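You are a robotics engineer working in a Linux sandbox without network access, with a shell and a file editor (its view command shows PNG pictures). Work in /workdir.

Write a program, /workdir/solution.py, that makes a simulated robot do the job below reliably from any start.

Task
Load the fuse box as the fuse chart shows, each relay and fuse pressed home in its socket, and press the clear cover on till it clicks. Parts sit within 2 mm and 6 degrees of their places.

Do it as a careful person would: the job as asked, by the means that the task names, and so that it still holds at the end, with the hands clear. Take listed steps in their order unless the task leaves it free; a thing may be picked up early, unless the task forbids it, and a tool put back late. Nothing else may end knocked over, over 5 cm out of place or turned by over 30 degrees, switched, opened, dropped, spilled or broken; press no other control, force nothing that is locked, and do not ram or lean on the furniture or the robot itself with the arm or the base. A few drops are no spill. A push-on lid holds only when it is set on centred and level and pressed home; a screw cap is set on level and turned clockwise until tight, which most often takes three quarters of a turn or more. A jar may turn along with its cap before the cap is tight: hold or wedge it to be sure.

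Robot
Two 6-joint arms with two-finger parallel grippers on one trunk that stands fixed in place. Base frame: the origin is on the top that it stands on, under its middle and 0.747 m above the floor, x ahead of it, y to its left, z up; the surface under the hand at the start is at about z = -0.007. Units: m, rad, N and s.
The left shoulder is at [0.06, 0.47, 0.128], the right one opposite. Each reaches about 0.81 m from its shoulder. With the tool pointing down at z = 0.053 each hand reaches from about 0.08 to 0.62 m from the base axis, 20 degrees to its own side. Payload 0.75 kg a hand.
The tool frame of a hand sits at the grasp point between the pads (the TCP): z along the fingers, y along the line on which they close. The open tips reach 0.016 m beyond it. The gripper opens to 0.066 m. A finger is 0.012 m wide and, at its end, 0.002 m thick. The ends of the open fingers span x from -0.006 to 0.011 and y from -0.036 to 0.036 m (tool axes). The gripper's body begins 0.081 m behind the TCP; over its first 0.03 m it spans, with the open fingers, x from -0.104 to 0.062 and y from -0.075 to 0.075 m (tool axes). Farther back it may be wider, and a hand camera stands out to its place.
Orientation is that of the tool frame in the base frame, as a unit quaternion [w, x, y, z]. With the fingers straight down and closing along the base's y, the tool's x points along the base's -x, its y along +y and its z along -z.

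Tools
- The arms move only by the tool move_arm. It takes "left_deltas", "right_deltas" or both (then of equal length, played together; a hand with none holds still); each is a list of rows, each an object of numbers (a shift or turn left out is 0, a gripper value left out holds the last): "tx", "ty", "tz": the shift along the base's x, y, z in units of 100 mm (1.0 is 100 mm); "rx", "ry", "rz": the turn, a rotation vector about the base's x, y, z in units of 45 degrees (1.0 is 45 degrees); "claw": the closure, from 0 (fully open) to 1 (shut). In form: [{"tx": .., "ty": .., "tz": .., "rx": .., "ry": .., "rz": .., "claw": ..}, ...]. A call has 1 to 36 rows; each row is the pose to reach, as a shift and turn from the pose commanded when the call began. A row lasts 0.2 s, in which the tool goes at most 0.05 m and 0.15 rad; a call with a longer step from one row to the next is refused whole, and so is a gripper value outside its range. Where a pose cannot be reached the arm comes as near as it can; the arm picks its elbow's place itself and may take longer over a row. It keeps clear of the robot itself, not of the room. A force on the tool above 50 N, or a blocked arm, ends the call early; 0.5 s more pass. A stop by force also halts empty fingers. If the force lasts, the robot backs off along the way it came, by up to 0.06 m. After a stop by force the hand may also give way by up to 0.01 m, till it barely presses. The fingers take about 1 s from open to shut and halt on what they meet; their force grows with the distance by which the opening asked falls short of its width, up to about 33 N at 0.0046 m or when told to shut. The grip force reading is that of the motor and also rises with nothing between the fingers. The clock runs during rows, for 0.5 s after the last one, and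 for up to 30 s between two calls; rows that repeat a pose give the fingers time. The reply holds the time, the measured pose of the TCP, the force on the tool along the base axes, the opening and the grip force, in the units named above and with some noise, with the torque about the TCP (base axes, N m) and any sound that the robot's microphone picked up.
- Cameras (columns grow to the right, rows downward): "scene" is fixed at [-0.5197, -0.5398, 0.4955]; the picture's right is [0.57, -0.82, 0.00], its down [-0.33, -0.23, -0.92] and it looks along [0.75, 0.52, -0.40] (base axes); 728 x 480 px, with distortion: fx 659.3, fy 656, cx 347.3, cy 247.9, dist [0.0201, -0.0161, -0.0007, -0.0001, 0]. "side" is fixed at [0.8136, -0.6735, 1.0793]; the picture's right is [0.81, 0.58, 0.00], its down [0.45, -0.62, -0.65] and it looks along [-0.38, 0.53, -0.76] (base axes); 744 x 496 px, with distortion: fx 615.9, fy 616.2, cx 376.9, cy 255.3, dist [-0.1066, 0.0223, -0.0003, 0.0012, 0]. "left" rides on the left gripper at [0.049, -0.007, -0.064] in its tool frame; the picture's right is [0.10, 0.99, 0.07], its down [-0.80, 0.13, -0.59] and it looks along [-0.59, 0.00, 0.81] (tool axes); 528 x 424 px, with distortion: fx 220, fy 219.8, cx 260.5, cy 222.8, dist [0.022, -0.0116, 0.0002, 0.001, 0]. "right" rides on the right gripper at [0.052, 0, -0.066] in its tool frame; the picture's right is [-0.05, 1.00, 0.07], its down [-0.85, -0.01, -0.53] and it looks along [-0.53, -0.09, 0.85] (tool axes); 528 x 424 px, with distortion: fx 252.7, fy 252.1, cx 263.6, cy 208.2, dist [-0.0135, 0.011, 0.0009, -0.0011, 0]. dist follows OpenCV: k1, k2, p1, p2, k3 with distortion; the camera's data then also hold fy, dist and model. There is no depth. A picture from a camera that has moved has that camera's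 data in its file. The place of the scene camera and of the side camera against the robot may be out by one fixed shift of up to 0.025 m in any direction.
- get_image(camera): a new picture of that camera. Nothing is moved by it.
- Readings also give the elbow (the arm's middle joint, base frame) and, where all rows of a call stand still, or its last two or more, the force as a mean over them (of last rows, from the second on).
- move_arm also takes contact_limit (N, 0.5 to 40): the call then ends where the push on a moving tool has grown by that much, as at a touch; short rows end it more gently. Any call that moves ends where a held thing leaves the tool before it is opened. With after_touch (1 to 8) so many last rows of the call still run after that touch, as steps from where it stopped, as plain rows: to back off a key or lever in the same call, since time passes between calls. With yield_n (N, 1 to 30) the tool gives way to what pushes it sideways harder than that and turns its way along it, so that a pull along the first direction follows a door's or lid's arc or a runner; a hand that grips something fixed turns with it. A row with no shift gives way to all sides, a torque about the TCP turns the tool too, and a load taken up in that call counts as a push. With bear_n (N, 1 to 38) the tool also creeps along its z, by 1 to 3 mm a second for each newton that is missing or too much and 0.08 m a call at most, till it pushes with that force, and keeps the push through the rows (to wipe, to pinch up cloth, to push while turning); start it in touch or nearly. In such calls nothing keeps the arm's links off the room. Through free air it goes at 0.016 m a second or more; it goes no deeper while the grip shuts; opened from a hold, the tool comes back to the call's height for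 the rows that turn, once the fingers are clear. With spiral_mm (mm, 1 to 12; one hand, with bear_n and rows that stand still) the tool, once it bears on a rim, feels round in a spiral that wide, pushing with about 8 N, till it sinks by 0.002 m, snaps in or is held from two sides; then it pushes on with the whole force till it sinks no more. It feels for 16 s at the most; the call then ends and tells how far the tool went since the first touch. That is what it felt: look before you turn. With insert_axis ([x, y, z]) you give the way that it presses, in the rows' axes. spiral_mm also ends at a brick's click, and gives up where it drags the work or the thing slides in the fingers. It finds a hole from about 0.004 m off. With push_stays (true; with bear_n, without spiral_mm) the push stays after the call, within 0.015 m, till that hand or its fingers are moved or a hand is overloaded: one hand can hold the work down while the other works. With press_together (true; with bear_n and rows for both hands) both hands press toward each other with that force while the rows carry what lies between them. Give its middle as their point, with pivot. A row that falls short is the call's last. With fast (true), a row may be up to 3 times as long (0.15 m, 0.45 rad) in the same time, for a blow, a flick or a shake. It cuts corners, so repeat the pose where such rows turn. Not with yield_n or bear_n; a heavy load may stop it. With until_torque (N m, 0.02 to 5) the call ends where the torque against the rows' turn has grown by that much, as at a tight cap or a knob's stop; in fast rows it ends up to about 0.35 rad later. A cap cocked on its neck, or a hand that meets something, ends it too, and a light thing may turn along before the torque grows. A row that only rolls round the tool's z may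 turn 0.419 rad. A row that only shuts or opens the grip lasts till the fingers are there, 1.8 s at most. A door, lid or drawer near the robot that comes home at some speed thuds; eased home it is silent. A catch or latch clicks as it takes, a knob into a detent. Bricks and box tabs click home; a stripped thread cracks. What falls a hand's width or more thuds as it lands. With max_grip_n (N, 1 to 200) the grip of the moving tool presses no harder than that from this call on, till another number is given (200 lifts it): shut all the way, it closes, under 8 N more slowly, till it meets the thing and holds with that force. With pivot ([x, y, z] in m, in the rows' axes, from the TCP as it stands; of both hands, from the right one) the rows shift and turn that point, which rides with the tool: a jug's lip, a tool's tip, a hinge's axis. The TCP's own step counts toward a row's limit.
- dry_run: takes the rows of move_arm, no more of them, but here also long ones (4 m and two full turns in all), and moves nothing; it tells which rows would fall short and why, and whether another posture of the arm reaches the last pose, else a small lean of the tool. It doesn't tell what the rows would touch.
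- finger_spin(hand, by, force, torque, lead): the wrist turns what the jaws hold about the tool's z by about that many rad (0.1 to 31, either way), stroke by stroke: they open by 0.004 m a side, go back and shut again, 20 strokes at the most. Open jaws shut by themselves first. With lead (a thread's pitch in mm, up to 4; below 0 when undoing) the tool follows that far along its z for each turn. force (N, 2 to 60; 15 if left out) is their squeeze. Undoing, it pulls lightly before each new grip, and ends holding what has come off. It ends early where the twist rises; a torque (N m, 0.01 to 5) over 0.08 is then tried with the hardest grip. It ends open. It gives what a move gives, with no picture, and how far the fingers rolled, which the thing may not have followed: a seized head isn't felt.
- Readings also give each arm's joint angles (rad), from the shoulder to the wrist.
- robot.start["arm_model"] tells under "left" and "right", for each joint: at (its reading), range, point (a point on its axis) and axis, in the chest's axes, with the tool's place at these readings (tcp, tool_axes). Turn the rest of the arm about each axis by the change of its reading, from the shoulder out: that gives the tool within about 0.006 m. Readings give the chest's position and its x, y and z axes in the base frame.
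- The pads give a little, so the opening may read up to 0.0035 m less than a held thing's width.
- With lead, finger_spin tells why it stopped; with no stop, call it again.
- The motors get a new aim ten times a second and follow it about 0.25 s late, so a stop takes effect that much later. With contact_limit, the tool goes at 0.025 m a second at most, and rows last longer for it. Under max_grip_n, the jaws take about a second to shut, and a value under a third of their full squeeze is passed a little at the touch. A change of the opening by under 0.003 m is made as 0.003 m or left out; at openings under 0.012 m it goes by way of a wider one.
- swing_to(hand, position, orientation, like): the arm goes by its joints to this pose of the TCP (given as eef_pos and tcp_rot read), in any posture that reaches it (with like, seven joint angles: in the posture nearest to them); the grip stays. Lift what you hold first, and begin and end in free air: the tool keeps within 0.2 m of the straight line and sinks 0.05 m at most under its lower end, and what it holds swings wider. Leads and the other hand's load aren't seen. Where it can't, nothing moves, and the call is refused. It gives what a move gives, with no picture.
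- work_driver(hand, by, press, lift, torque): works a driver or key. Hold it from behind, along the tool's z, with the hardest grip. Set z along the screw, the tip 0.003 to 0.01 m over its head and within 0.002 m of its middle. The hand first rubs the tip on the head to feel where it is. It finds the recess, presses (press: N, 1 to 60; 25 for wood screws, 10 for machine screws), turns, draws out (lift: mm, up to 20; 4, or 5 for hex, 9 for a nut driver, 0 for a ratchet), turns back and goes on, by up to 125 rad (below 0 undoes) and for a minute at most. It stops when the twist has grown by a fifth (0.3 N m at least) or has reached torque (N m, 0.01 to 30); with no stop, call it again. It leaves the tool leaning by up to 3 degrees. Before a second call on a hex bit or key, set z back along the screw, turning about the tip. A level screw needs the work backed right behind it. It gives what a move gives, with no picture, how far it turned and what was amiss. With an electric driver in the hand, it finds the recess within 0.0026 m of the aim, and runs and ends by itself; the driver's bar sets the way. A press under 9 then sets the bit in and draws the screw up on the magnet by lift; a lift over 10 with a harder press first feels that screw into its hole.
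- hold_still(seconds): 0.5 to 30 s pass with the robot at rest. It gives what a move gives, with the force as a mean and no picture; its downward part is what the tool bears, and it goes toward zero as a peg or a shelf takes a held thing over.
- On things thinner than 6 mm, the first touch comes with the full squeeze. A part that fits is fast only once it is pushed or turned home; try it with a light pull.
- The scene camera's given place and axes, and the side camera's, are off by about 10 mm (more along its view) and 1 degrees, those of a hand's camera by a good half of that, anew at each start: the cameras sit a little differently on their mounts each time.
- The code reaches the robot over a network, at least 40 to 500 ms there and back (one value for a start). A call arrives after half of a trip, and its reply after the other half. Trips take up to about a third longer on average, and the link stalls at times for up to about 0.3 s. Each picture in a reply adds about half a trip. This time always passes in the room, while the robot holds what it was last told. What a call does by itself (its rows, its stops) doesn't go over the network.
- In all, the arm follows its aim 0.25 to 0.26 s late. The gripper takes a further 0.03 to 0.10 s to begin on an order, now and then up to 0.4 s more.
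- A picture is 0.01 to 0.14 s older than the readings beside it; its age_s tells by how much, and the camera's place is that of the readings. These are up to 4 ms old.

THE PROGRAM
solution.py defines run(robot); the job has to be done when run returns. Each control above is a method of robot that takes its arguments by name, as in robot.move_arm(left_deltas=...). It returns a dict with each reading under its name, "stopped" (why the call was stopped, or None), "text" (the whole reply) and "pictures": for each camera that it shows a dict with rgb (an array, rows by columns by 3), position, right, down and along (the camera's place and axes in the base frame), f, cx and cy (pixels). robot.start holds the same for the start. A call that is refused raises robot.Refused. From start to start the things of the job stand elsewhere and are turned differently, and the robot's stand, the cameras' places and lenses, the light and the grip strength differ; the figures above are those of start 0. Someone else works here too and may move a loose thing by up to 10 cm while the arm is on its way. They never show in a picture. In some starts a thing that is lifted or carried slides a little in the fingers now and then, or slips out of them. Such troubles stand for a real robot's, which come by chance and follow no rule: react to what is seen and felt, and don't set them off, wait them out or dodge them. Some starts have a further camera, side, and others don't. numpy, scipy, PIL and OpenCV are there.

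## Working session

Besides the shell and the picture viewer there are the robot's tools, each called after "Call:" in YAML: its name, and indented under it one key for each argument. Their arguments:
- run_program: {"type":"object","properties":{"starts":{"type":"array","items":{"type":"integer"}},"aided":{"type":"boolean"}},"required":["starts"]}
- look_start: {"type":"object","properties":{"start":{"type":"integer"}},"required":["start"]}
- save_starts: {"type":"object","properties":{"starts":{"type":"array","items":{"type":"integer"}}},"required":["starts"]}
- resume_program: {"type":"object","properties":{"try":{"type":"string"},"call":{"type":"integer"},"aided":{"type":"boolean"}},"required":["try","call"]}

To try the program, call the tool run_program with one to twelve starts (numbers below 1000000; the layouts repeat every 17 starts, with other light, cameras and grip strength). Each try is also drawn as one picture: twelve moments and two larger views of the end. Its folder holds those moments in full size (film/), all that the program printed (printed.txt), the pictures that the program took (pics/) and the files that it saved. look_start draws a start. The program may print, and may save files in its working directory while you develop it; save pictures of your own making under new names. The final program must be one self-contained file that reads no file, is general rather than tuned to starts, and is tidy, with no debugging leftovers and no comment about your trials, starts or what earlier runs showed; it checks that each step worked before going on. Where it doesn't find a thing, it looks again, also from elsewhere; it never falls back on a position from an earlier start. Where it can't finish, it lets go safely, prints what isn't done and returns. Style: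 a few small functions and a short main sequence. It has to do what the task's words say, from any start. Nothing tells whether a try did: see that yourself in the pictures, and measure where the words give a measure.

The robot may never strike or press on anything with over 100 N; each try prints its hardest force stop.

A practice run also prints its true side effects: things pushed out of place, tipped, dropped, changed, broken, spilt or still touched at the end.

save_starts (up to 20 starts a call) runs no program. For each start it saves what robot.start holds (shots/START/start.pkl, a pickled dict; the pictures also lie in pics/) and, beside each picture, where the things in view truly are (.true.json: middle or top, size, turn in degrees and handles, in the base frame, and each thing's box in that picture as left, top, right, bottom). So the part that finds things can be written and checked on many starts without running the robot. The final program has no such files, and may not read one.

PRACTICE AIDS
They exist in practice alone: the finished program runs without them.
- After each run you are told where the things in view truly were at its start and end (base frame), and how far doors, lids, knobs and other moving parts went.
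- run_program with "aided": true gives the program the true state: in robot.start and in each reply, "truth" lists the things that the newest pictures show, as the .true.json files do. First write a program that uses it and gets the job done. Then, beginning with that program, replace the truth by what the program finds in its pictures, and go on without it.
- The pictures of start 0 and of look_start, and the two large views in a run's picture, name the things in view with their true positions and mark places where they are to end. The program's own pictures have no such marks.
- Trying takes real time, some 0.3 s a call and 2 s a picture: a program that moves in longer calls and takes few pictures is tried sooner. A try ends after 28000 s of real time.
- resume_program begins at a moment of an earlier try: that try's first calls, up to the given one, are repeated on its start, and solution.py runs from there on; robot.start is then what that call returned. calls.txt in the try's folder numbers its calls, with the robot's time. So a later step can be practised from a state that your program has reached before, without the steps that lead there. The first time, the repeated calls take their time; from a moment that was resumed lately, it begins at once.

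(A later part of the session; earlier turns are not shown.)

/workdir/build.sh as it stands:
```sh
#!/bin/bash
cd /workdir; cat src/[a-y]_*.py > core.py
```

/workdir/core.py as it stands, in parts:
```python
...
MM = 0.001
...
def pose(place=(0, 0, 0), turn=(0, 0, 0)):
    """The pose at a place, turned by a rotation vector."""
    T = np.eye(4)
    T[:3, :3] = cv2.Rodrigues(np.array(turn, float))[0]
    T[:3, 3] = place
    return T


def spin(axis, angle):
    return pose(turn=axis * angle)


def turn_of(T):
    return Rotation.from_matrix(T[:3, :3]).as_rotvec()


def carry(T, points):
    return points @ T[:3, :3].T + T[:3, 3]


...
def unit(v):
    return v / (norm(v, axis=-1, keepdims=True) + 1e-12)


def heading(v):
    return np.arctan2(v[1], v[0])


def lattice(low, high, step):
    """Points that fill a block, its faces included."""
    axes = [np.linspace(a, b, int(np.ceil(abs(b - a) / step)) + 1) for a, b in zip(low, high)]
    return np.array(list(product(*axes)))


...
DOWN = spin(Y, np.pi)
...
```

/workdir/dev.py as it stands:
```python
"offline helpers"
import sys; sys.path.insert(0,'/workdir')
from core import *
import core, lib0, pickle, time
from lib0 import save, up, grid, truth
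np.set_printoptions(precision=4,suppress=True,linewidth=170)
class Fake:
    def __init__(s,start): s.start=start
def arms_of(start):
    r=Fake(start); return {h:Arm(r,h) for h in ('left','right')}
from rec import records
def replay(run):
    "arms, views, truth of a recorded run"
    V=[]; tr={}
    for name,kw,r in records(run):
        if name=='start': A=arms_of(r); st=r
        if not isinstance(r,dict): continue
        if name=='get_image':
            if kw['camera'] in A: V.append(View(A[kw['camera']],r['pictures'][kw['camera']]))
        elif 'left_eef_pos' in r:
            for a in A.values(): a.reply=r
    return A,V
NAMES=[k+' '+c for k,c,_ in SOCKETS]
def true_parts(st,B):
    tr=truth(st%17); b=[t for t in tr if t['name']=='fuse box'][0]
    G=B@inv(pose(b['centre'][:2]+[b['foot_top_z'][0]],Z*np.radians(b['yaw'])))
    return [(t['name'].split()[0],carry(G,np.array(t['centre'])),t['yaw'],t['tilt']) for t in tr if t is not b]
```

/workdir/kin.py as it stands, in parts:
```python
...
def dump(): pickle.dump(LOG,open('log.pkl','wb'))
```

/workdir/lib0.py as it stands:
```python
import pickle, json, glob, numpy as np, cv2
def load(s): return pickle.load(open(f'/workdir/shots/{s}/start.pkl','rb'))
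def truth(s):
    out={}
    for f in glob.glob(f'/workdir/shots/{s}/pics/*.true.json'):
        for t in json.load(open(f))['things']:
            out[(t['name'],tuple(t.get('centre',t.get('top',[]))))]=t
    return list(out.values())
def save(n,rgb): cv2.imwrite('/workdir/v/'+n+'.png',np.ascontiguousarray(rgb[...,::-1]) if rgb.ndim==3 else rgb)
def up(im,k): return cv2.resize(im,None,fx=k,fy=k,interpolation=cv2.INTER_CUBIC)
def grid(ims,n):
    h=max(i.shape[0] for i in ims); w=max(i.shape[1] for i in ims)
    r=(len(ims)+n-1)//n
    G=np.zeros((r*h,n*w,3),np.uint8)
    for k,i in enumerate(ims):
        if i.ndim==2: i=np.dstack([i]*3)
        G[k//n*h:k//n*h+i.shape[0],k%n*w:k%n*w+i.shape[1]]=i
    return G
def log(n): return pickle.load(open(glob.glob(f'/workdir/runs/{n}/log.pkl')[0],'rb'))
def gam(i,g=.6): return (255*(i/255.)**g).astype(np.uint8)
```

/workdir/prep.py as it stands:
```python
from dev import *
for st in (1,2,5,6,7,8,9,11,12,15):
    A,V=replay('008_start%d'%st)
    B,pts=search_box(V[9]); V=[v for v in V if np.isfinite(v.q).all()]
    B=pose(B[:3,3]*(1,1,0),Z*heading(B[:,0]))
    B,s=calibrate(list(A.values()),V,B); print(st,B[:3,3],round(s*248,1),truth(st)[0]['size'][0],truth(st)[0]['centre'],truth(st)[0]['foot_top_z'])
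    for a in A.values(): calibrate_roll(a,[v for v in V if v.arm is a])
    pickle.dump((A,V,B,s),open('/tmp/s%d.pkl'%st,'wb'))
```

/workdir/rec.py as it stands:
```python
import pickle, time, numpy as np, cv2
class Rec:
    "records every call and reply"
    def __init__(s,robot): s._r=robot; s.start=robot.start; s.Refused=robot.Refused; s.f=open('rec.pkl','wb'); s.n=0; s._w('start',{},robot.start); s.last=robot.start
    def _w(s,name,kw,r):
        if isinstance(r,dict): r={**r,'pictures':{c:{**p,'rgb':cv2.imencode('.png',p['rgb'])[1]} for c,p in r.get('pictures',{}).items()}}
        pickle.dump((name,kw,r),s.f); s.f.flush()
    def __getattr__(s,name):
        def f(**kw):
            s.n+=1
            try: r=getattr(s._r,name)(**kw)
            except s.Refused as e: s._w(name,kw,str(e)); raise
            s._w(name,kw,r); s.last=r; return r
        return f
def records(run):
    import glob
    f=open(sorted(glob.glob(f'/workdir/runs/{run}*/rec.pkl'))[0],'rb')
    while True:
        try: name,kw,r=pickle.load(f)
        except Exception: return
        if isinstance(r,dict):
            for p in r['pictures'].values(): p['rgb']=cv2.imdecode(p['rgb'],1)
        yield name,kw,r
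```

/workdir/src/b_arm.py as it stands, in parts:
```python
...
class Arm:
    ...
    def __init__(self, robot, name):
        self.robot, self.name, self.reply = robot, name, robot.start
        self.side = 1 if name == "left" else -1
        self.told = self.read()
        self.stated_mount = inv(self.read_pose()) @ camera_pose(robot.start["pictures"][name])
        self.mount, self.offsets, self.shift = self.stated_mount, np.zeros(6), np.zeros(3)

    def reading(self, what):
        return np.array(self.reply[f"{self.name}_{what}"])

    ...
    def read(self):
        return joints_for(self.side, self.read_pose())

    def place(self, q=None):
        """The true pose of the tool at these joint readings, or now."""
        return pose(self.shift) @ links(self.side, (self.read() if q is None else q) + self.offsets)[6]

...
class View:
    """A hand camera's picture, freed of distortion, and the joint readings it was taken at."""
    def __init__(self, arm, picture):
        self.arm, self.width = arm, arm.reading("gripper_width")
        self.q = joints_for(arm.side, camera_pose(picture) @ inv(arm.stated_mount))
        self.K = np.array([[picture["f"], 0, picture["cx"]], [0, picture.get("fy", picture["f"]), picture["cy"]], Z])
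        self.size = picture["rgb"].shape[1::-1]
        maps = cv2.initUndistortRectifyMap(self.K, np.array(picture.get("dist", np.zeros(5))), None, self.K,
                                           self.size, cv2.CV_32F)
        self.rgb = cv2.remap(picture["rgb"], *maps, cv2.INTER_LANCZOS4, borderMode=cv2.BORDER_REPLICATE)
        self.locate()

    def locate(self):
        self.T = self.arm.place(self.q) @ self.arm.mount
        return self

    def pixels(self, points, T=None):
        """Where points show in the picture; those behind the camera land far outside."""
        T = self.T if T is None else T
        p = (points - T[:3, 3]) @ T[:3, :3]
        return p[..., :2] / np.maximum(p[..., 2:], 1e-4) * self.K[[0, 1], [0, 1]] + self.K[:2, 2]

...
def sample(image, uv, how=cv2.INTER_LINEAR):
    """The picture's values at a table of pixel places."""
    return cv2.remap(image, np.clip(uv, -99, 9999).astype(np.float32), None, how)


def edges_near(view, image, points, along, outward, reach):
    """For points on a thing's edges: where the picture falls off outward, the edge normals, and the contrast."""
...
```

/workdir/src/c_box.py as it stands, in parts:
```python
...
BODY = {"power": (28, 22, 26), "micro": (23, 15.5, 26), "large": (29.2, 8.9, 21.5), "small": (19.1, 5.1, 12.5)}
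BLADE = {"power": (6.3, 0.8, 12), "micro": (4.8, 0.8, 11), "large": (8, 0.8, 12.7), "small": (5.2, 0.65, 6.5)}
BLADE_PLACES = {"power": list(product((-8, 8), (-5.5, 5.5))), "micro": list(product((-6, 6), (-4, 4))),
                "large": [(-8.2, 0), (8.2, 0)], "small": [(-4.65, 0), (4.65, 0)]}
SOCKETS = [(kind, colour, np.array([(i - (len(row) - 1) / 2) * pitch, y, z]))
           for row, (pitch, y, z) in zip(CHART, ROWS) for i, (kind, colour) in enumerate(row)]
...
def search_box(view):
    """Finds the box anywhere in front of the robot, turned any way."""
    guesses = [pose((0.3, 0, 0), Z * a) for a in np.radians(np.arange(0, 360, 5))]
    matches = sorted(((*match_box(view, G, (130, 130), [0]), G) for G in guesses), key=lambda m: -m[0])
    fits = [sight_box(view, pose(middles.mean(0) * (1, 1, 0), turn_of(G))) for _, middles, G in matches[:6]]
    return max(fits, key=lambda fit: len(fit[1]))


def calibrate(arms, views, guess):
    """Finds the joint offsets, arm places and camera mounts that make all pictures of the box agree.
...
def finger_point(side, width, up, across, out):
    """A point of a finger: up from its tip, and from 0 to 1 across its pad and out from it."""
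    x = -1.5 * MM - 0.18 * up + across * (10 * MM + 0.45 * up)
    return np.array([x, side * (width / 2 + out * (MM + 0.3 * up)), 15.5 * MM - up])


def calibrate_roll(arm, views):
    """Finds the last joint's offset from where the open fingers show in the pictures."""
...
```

View /workdir/v/a.png

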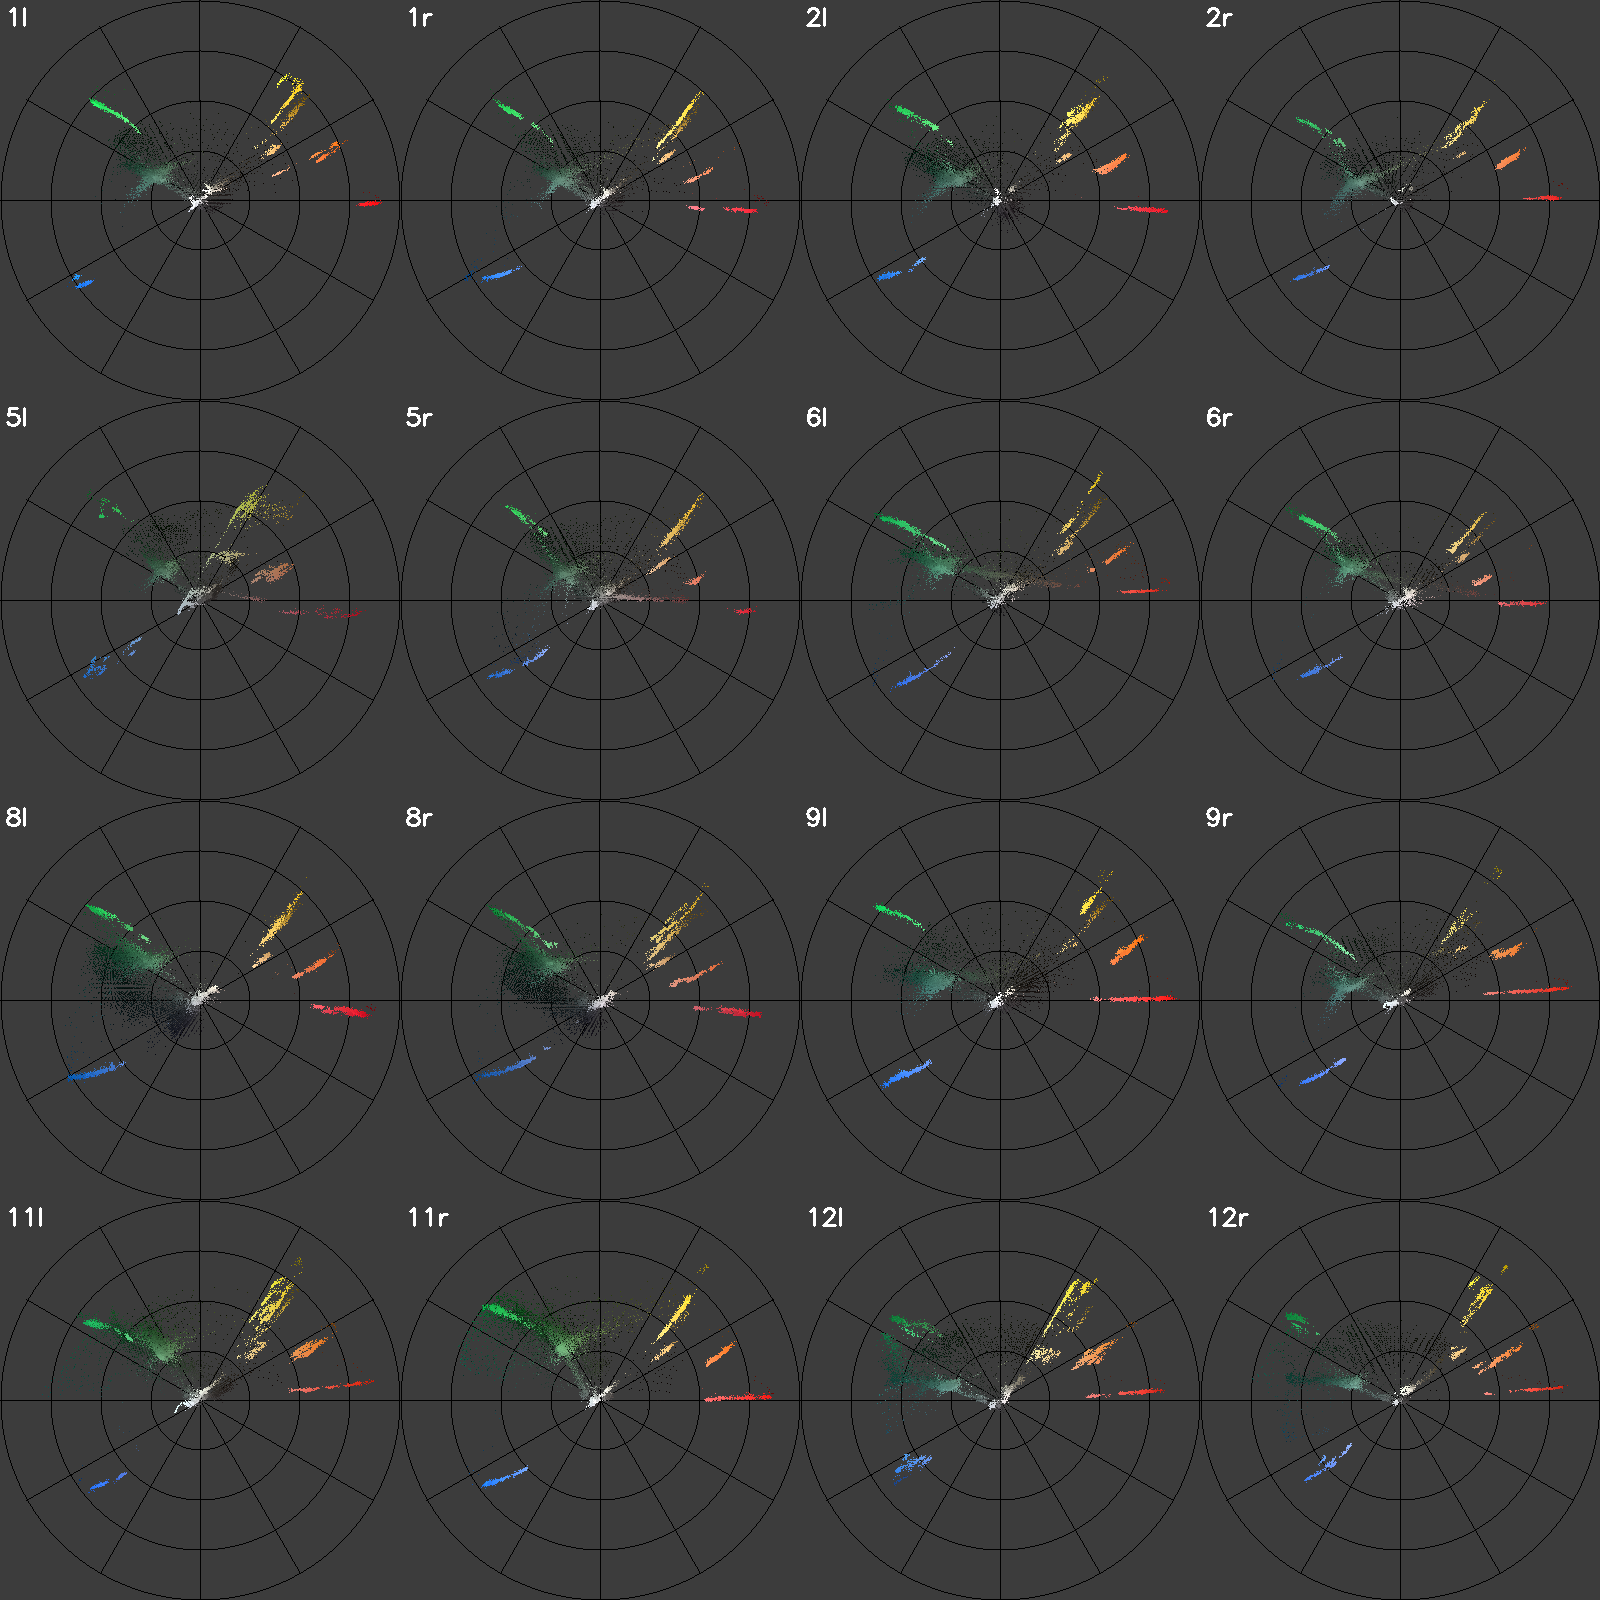

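```bash
cd /workdir && cat > t.py <<'E'
from dev import *
for st in range(17):
    for t in truth(st):
        if t['name']!='fuse box' and (abs(t['foot_top_z'][1]-t['foot_top_z'][0]-t['size'][1])>.0025): print(st,t['name'][:5],t['tilt'],t['foot_top_z'],end='; ')
A=arms_of(lib0.load(7)); V=[]; W=[]
for l in lib0.log('004_start7'):
    A[l['h']].reply=l['r']; v=View(A[l['h']],l['pic']); v.tag=l['tag']
    if l['q'][4]>0: (V if l['tag']=='box' else W).append(v)
B,pts=search_box(V[0]); B=pose(B[:3,3]*(1,1,0),Z*heading(B[:,0]))
B,s=calibrate(list(A.values()),V,B)
for a in A.values(): calibrate_roll(a,[v for v in V if v.arm is a])
for v in W: v.locate()
pickle.dump((A,V,W,B,s),open('/tmp/c7.pkl','wb'))
P=true_parts(7,B); ims=[]
for v in W:
    if v.tag.startswith('part'):
        u=v.pixels(P[int(v.tag[4:])-1][1]); ims.append(up(lib0.gam(cv2.getRectSubPix(v.rgb,(100,100),tuple(u)),.8),3))
save('a',grid(ims[:18],6))
E
OMP_NUM_THREADS=1 python t.py
```

```text
1 power 98 [-0.003, 0.022]; 1 large 104 [-0.003, 0.013]; 3 power 99 [-0.008, 0.018]; 5 micro 0 [0.011, 0.045]; 7 power 116 [0.0, 0.035]; 7 large 55 [0.006, 0.034]; 8 small 68 [-0.006, 0.017]; 9 power 99 [-0.008, 0.019]; 9 power 90 [-0.008, 0.023]; 9 large 90 [-0.008, 0.014]; 12 large 53 [0.005, 0.032]; 12 large 6 [0.007, 0.044]; 13 large 59 [0.002, 0.027]; 14 power 101 [-0.01, 0.03]; 15 large 102 [-0.002, 0.013]; 15 large 48 [0.004, 0.033]; calibration rms 0.24 17
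roll [ 0.2 -0.2 -0.9] 2.1
roll [ 0.2  0.3 -1.1] -2.5
```

View /workdir/v/a.png

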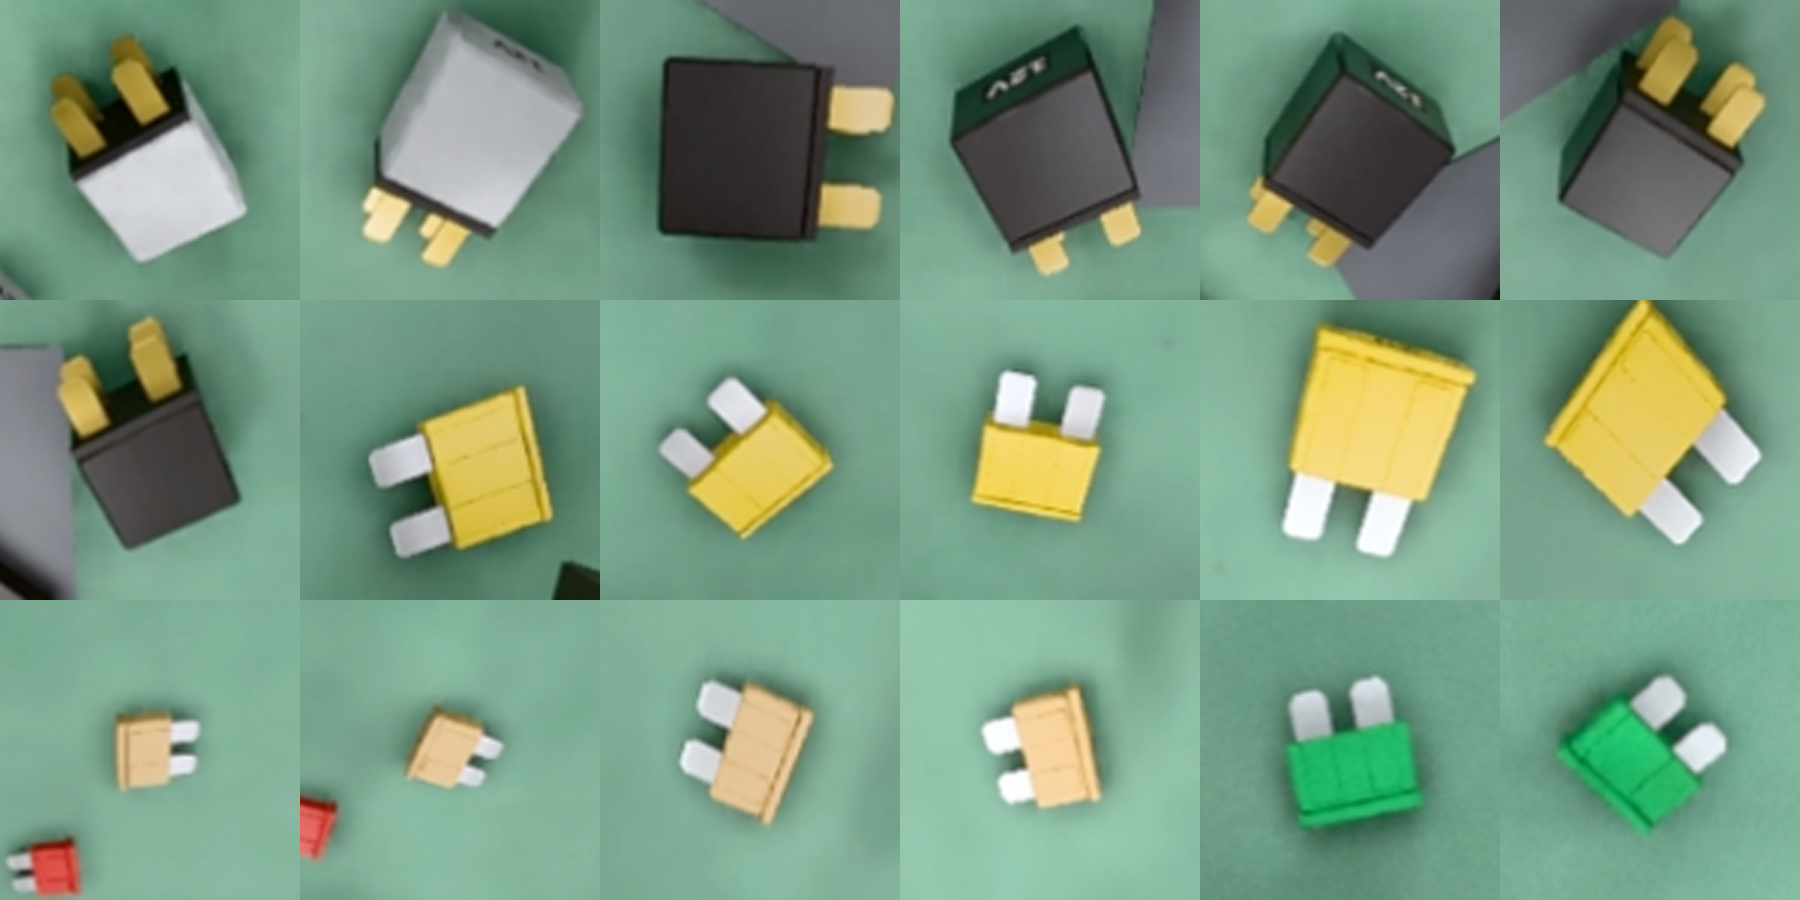

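```bash
cd /workdir && cat > src/e_parts.py <<'E'
# ---------------------------------------------------------------- colours

LABELS = ["hidden", "other", "table", "tint", "black", "grey", "white", "red", "orange", "yellow", "green", "blue"]
LABEL = {name: number for number, name in enumerate(LABELS)} | {"tan": LABELS.index("yellow")}


def hue_of(rgb):
    """Hue in degrees, saturation and brightness."""
    r, g, b = np.moveaxis(rgb, -1, 0)
    x, y, value = r - (g + b) / 2, 0.866 * (g - b), np.maximum(np.maximum(r, g), b)
    return np.degrees(np.arctan2(y, x)), np.hypot(x, y) / (value + 15), value


def unhidden(view):
    """The pixels that the hand's own fingers leave free."""
    free, tool = np.ones(view.rgb.shape[:2], np.uint8), view.arm.place(view.q)
    for side in (-1, 1):
        blade = [finger_point(side, view.width, *p) for p in product((0, 0.03, 0.07), (0, 1), (0, 1))]
        for points in (blade, blade[4:] + [(0.033, side * 0.15, -0.04), (-0.03, side * 0.15, -0.06)]):
            cv2.fillConvexPoly(free, cv2.convexHull(np.int32(view.pixels(carry(tool, np.array(points))))), 0)
    return cv2.erode(free, np.ones((7, 7))) > 0


def colours_at(views, points):
    """The colours that the pictures show at these points."""
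    return np.vstack([sample(v.rgb, v.pixels(points[None]))[sample(np.uint8(unhidden(v)), v.pixels(points[None])) > 0]
                      * v.arm.gain for v in views])


def balance_colours(arm, views, box, scale):
    """Sets the camera's gain by the sockets' grey, and notes the table's colour."""
    tops = np.array([middle + X * x for _, _, middle in SOCKETS[:5] for x in (-6, 0, 6)]) * MM * scale
    arm.gain = np.float32(arm.gain * (145, 148, 155) / np.median(colours_at(views, carry(box, tops)), 0))
    around = colours_at(views, lattice((0.1, -0.4, box[2, 3]), (0.45, 0.4, box[2, 3]), 0.01))
    arm.table = np.median(around[(around[:, 1] > 1.15 * around[:, 0]) & (around[:, 1] > 95)], 0)


def labels_of(view):
    """Names the colour of each pixel."""
    if view.labels is None:
        hue, strength, value = hue_of(view.rgb * view.arm.gain)
        table_hue, table_strength, table_value = hue_of(view.arm.table)
        greenish = abs(hue % 360 - table_hue % 360) < 30
        tests = {"hidden": ~unhidden(view),
                 "black": (value < 42) | (value < 112) & (strength * (value + 15) < 16),
                 "red": (strength > 0.3) & (-25 < hue) & (hue <= 10),
                 "orange": (strength > 0.3) & (10 < hue) & (hue <= 28),
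                 "yellow": (strength > 0.22) & (28 < hue) & (hue < 75),
                 "blue": (strength > 0.27) & (-160 < hue) & (hue < -115),
                 "green": (abs(hue - 138) < 22) & (strength * value > table_strength * table_value + 24),
                 "tint": greenish & (value < 0.7 * table_value),
                 "table": greenish & (strength > 0.62 * table_strength),
                 "white": (strength > 0.03) & (abs(hue - 40) < 60),
                 "grey": strength < 0.16}
        view.labels = np.select(list(tests.values()), [LABEL[name] for name in tests], LABEL["other"]).astype(np.uint8)
    return view.labels


def labels_at(view, points):
    return sample(labels_of(view), view.pixels(points), cv2.INTER_NEAREST)


# ---------------------------------------------------------------- relays and fuses in pictures

def worth(**scores):
    """What each colour counts for a piece that should show there."""
    return np.array([({"hidden": 0} | scores).get(name, -1) for name in LABELS], np.float32)


class Shape:
    """A relay or fuse as blocks: x across its width, z toward its head, the origin where the blades begin."""

    def __init__(self, kind, colour, scale):
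        self.kind, self.colour = kind, LABELS[LABEL[colour]]
        self.size, self.blade = np.array(BODY[kind]) * MM * scale, BLADE[kind][2] * MM * scale
        (w, t, h), own, relay = BODY[kind], self.colour, kind in ("power", "micro")
        if relay:
            dark = worth(black=1, tint=0.3, yellow=0)
            blocks = [((0, 0, 1.2), (w, t, 2.4), dark),
                      ((0, 0, h / 2 + 1.2), (w - 0.6, t - 0.6, h - 2.4),
                       dark if own == "black" else worth(grey=1, other=0, white=-0.5, black=-0.3, yellow=-0.3))]
            metal = worth(yellow=2, orange=1, **{own: 0})
        else:
            plastic = worth(**{own: 1}, grey=-0.5, white=-0.5)
            blocks = [((0, 0, h / 2 - 1), (w - 1.2, t - 1.2, h - 2), plastic), ((0, 0, h - 1), (w, t, 2), plastic)]
            metal = worth(grey=1, white=0.3, other=0, **{own: 0})
        blocks += [((x, y, -BLADE[kind][2] / 2), BLADE[kind], metal) for x, y in BLADE_PLACES[kind]]
        self.middles, self.halves = (np.array([b[i] for b in blocks]) * MM * scale / (1 + i) for i in (0, 1))
        self.worths = np.array([b[2] for b in blocks])
        self.centre = Z * self.size[2] / 2
        self.patches, self.edges = [[np.array(c) for c in zip(*rows)] for rows in (self.list_patches(), self.list_edges())]

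    def list_patches(self):
        """Small pieces of the surface: middle, normal times area, and block."""
        for block, axis, s in product(range(len(self.halves)), np.eye(3), (-1, 1)):
            half = self.halves[block]
            counts = np.where(axis, 1, np.ceil(half * 11 / self.size[0])).astype(int)
            if axis[2] and (block > 1 or s != 2 * block - 1) or axis[0] and block > 1:
                continue
            for index in np.ndindex(*counts):
                yield (self.middles[block] + half * ((2 * np.array(index) + 1) / counts - 1 + s * axis),
                       s * axis * half.prod() / (half @ axis) * 4 / counts.prod(), block)

    def list_edges(self):
        """Points on the edges, with the way along and the normals of the two faces."""
        for (middle, half), k, a, b in product(zip(self.middles, self.halves), range(3), (-1, 1), (-1, 1)):
            along, u, v = np.roll(np.eye(3), -k, 0)
            count = int(half[k] * 30 / self.size[0])
            for t in (np.arange(count) - (count - 1) / 2) * 1.5 / max(count, 1):
                yield middle + half * (a * u + b * v + t * along), along, a * u, b * v

    def likeness(self, views, turns, places):
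        """How well the pictures' colours suit each of many poses, about 1 for the right one."""
        points, normals, blocks = self.patches
        points, normals = points @ turns.transpose(0, 2, 1) + places[:, None], normals @ turns.transpose(0, 2, 1)
        total = 0
        for view in views:
            area = np.maximum(normals @ unit(view.T[:3, 3] - places[0]), 0)
            total = total + (area * self.worths[blocks, labels_at(view, points)]).sum(1)
        return total / len(views) / (1.5 * self.size[0] * self.size[2])

    def outline(self, view, T):
        """The edge points that bound the thing in this picture, the ways along and the ways outward."""
        points, along, u, v = self.edges
        to_eye = unit(carry(inv(T), view.T[:3, 3]) - points)
        beside = points + (u + v) * 0.1 * MM
        ends = (self.middles + self.halves * [[[[-1]]], [[[1]]]] - beside[:, None]) / (to_eye[:, None] + 1e-9)
        keep = np.all(ends.min(0).max(2) > ends.max(0).min(2), 1)
        keep &= labels_at(view, carry(T, points)[None])[0] != LABEL["hidden"]
        return carry(T, points[keep]), along[keep] @ T[:3, :3].T, (u + v)[keep] @ T[:3, :3].T


LYING = spin(X, np.pi / 2)


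def search_pose(shape, views, centre, table):
    """Climbs from many poses around a centre toward the ones that suit the colours best."""
    random = np.random.default_rng(0)
    rests = [(LYING, 12), (spin(X, 0.9), 8), (spin(Y, np.pi / 2), 6), (np.eye(4), 4), (DOWN, 4)]
    turns = np.array([(spin(Z, a) @ rest)[:3, :3] for rest, n in rests for a in np.arange(n) * (2 if n > 4 else 1) * np.pi / n])
    centres, n = np.tile(centre, (len(turns), 1)), 10
    corners = lattice(-shape.size / 2, shape.size / 2, 1)
    for step in np.geomspace(1, 0.12, 14):
        noise = random.normal(size=(len(turns) * n, 6)) * step * (np.arange(len(turns) * n) % n > 0)[:, None]
        turns = Rotation.from_rotvec(noise[:, 3:] * (0.1, 0.1, 0.2)).as_matrix() @ np.repeat(turns, n, 0)
        centres = np.repeat(centres, n, 0) + noise[:, :3] * shape.size[0] * 0.1
        centres[:, 2] = np.maximum(centres[:, 2], table - MM - (turns[:, 2] @ corners.T).min(1))
        score = shape.likeness(views, turns, centres - turns @ shape.centre) - 0.06 * np.arccos(abs(turns[:, 2, 1]) * 0.9999)
        best = score.reshape(-1, n).argmax(1) + np.arange(0, len(turns), n)
        best = best[np.argsort(-score[best])][:max(4, int(len(best) * 0.8))]
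        turns, centres = turns[best], centres[best]
    return [pose(c - R @ shape.centre, turn_of(R)) for R, c in zip(turns, centres)]


def refine_pose(shape, views, T, spread=(0.003, 0.003, 0.003, 0.1, 0.1, 0.1), reaches=(4, 3, 2, 1.5)):
    """Lays the outline onto the pictures' edges, within a spread along the thing's own axes.

    Gives the pose and the share of the outline that is found.
    """
    x = np.zeros(6)
    for reach in reaches:
        now, found, count = T @ pose(x[:3], x[3:]), [], 0
        for view in views:
            points, along, outward = shape.outline(view, now)
            if len(points):
                uv, normal, contrast = edges_near(view, np.float32(view.rgb), points, along, outward, reach)
                found.append((view, *(a[contrast > 8] for a in (carry(inv(now), points), uv, normal))))
                count += len(points)

        def misses(x):
            moved = T @ pose(x[:3], x[3:])
            return np.concatenate([x[:0]] + [((v.pixels(carry(moved, p)) - uv) * n).sum(1) for v, p, uv, n in found])
        soft = reach / 4
        x = least_squares(lambda x: np.r_[np.arcsinh(misses(x) / soft) * soft, x / spread], x, x_scale=spread, max_nfev=8).x
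    return T @ pose(x[:3], x[3:]), np.sum(abs(misses(x)) < 0.7) / max(count, 20)


def likeness(shape, views, T):
    return shape.likeness(views, T[None, :3, :3], T[None, :3, 3])[0]


def fit_part(shape, views, centre, table):
    """The pose of a part near a centre, and how sure it is, up to about 1."""
    fits = [refine_pose(shape, views, T) for T in search_pose(shape, views, centre, table)]
    return max(((T, (share + likeness(shape, views, T)) / 2) for T, share in fits), key=lambda fit: fit[1])


E
python - <<'E'
s=open('/workdir/src/b_arm.py').read()
s=s.replace("""self.stated_mount, np.zeros(6), np.zeros(3)
""","""self.stated_mount, np.zeros(6), np.zeros(3)
        self.gain, self.table = np.ones(3), None
""")
s=s.replace("""        self.arm, self.width = arm, arm.reading("gripper_width")""","""        self.arm, self.width, self.labels = arm, arm.reading("gripper_width"), None""")
open('/workdir/src/b_arm.py','w').write(s)
s=open('/workdir/prep.py').read()
s=s.replace("calibrate_roll(a,[v for v in V if v.arm is a])","calibrate_roll(a,[v for v in V if v.arm is a]); balance_colours(a,[v for v in V if v.arm is a],B,s)")
open('/workdir/prep.py','w').write(s)
E
sed -i 's/15.5 \* MM - up/15.0 * MM - up/' src/c_box.py
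./build.sh
cat >> dev.py <<'E'
PAL=np.array([(0,0,0),(255,0,255),(70,120,90),(20,70,50),(40,40,40),(170,180,210),(255,245,220),(255,0,0),(255,130,0),(255,255,0),(0,255,0),(0,80,255)],np.uint8)
def crop(v,shape,T,n=100,k=3,lab=False):
    u=v.pixels(carry(T,shape.centre*.5)); src=PAL[labels_of(v)] if lab else lib0.gam(v.rgb,.8)
    im=up(cv2.getRectSubPix(src,(n,n),tuple(np.clip(u,0,np.array(v.size)-1))),k)
    for p in v.pixels(shape.outline(v,T)[0]): cv2.circle(im,tuple(np.int32(((p-u+n/2)*k-.5).round())),1 if k>3.5 else 0,(255,0,255),-1)
    return im
E
OMP_NUM_THREADS=1 python prep.py >/dev/null &
cat > t.py <<'E'
from dev import *
A=arms_of(lib0.load(7)); V=[]; W=[]
for l in lib0.log('004_start7'):
    A[l['h']].reply=l['r']; v=View(A[l['h']],l['pic']); v.tag=l['tag']
    if l['q'][4]>0: (V if l['tag']=='box' else W).append(v)
B,pts=search_box(V[0]); B=pose(B[:3,3]*(1,1,0),Z*heading(B[:,0]))
B,s=calibrate(list(A.values()),V,B)
for a in A.values(): calibrate_roll(a,[v for v in V if v.arm is a]); balance_colours(a,[v for v in V if v.arm is a],B,s)
for v in W: v.locate()
pickle.dump((A,V,W,B,s),open('/tmp/c7.pkl','wb'))
P=true_parts(7,B); ims=[]
for n,c in ((2,'grey'),(3,'black'),(7,'yellow'),(14,'tan'),(12,'green')):
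    w=[v for v in W if v.tag=='part%d'%n]; k,ctr,yaw,_=P[n-1]; sh=Shape(k,c,s); t=time.time()
    T,q=fit_part(sh,w,ctr,B[2,3]); print(k,len(sh.patches[0]),round(time.time()-t,2),round(q,2),round(likeness(sh,w,T),2),(carry(T,Z*(sh.size[2]-sh.blade)/2)-ctr)*1e3,yaw,np.degrees([heading(T[:,2]),T[2,0],T[2,2]]),(T[2,3]-B[2,3]-sh.size[1]/2)*1e3)
    ims+=[crop(w[0],sh,T,80,4),crop(w[1],sh,T,80,4),crop(w[-1],sh,T,80,4),crop(w[-1],sh,T,80,4,1)]
save('a',grid(ims,4))
E
OMP_NUM_THREADS=1 python t.py; wait
```

```text
calibration rms 0.24 17
roll [ 0.2 -0.2 -0.5] 2.1
roll [ 0.2  0.3 -0.6] -2.5
micro 236 0.12 0.97 1.05 [-0.0362 -1.2973 -0.0884] 122.0 [32.0048  0.7263 -0.4744] -0.6061890560799003
power 240 0.24 0.98 1.19 [3.5473 1.245  0.8267] -64.0 [-154.8539   -0.607    -0.4185] 0.1201352909785125
large 128 0.21 0.73 0.77 [ 2.0137 -1.8044  0.2218] 147.0 [55.8688 -0.8274 -0.9541] -0.05804243655631921
small 120 0.16 0.75 0.81 [-0.4562  1.622   0.7071] 14.0 [-76.2102  -1.0961  -2.7685] 0.3552424100834346
small 120 0.19 0.72 0.76 [0.1523 0.1413 0.1926] 154.0 [62.9842 -0.5256 -3.6775] -0.11267134710072571
```

View /workdir/v/a.png

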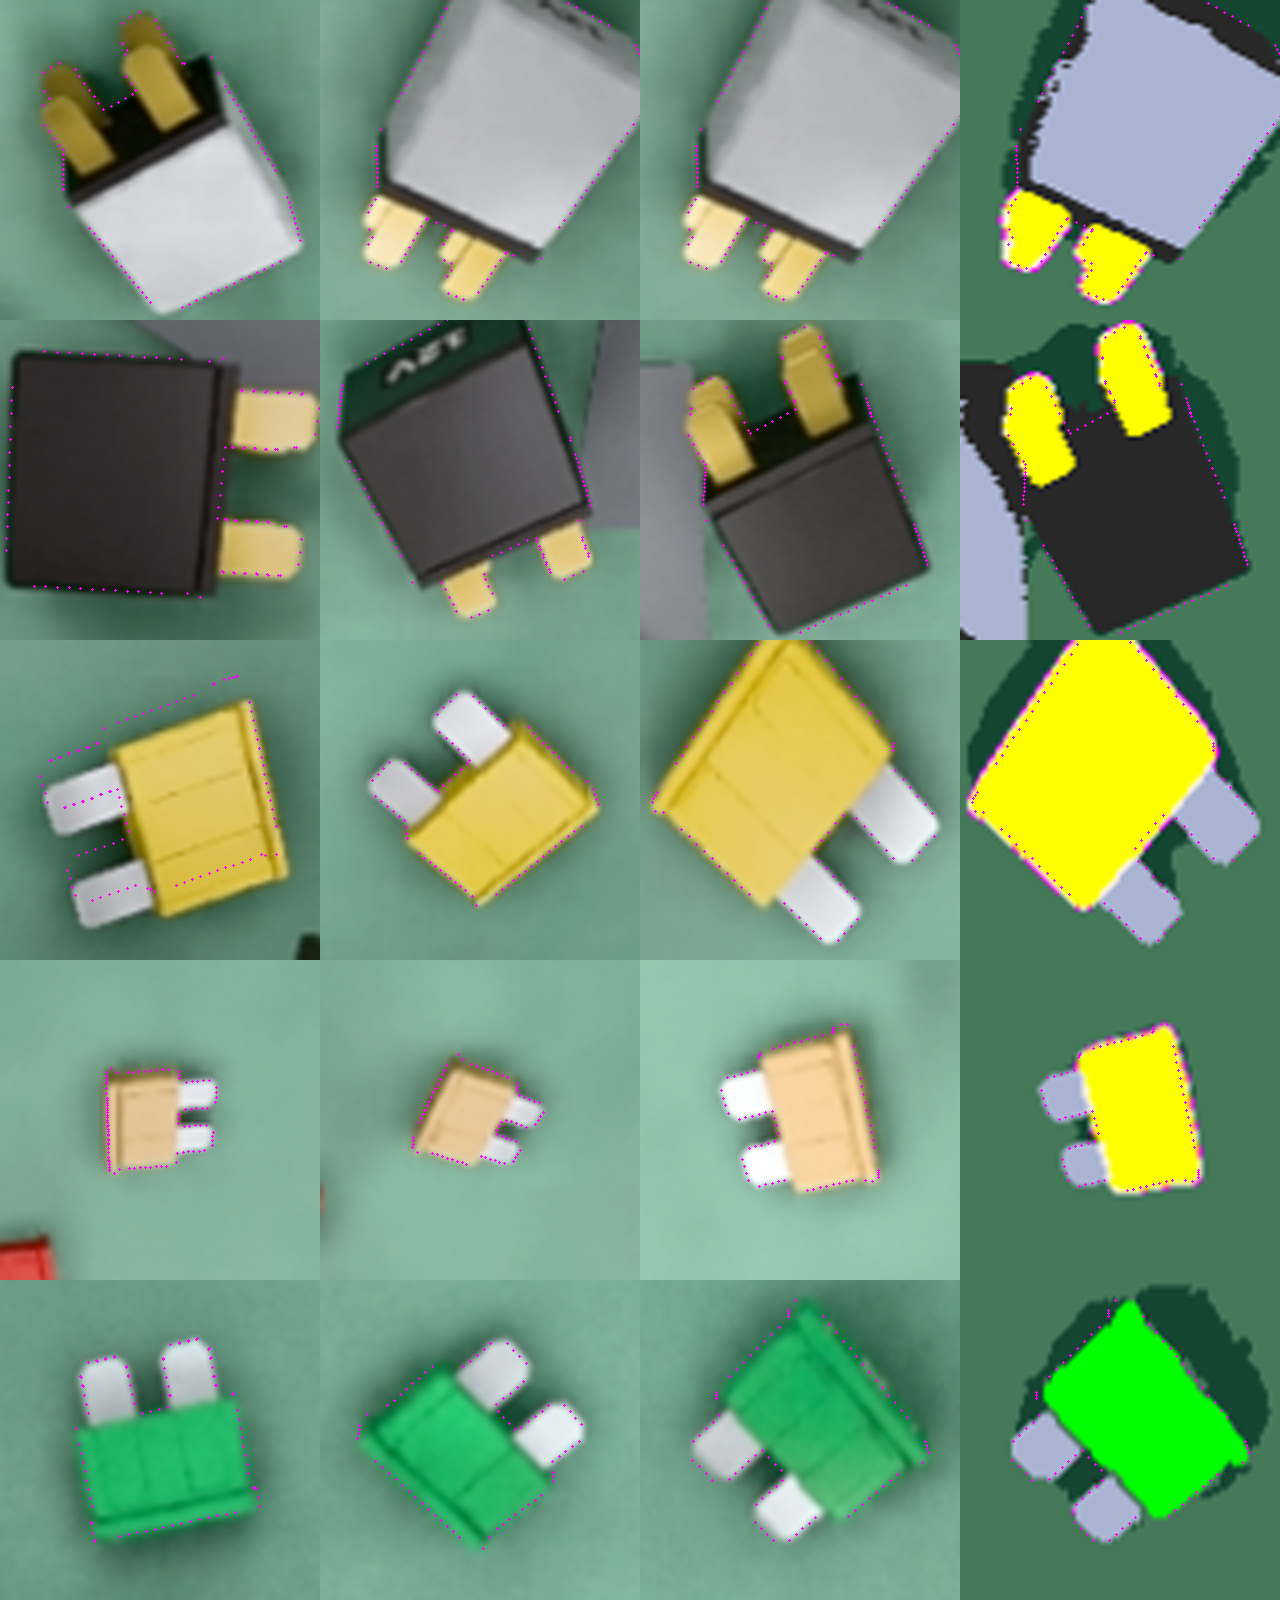

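```bash
cd /workdir && cat >> dev.py <<'E'
def mosaic(V,P,cos=.6):
    I=[]
    for v in V:
        c=sample(v.rgb,v.pixels(P))*v.arm.gain; c[(labels_at(v,P)==0)|(unit(v.T[:3,3]-P)[...,2]<cos)]=np.nan; I.append(c)
    I=np.sort(np.array(I),0); n=np.isfinite(I).sum(0)
    return np.clip(np.nan_to_num(np.take_along_axis(I,(n//2)[None],0)[0]),0,255).astype(np.uint8)
def plane(T,hx,hy,z,res):
    x,y=np.meshgrid(np.arange(-hx,hx,res),np.arange(hy,-hy,-res)); return carry(T,np.dstack([x,y,0*x+z]))
def ticks(im,step):
    im=im.copy(); h,w=im.shape[:2]
    for x in np.arange(w/2%step,w,step):
        for y in np.arange(h/2%step,h,step): im[int(y),int(x)]=(255,0,0)
    cv2.circle(im,(w//2,h//2),3,(255,0,0)); return im
E
cat > t.py <<'E'
from dev import *
A,V,W,B,s=pickle.load(open('/tmp/c7.pkl','rb'))
L=lib0.log('004_start7')
for l in L[16:21]:
    a=A[l['h']]; a.reply=l['r']; v=View(a,l['pic']); print(l['tag'],v.q,(v.q-a.read())*1e3)
A,V,B,s=pickle.load(open('/tmp/s9.pkl','rb')); z=B[2,3]; ims=[]
for h in (10,23): ims.append(ticks(mosaic(V,plane(pose((.357,.283,z),Z*-np.pi/2),.13*s,.1*s,h*MM*s,s*MM/3)),30))
for h in (10,17): ims.append(ticks(mosaic(V,plane(pose((.158,-.258,z),Z*np.radians(-68)),.13*s,.1*s,h*MM*s,s*MM/3)),30))
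save('a',grid(ims,2))
E
OMP_NUM_THREADS=1 python t.py
```

```text
part3 [-0.7475 -0.6081  2.6398 -0.1908  1.0731  1.39  ] [ 2.4058  0.9891  0.9782 -1.2437 -1.2841  4.5061]
part3 [-0.7987 -0.5042  2.5536 -0.1382  1.2151  2.3488] [ 0.0742  4.144  -0.8862 -0.4083 -0.8669  4.4648]
part7 [-0.7163  0.8596  0.7854  0.1034  1.8251  0.1478] [ 0.5487 -2.6684  5.4973 -1.4775 -2.571   1.0154]
part7 [-0.7185  0.3928  1.4917  0.1987  1.1179 -0.9995] [ 0.1577 -0.7737  1.6292 -0.7347 -1.314   1.6808]
part7 [-0.7271  0.5198  1.2856  0.2218  1.4308 -2.0214] [-0.6526 -0.1322  1.5906  1.144  -1.0253  0.8842]
```

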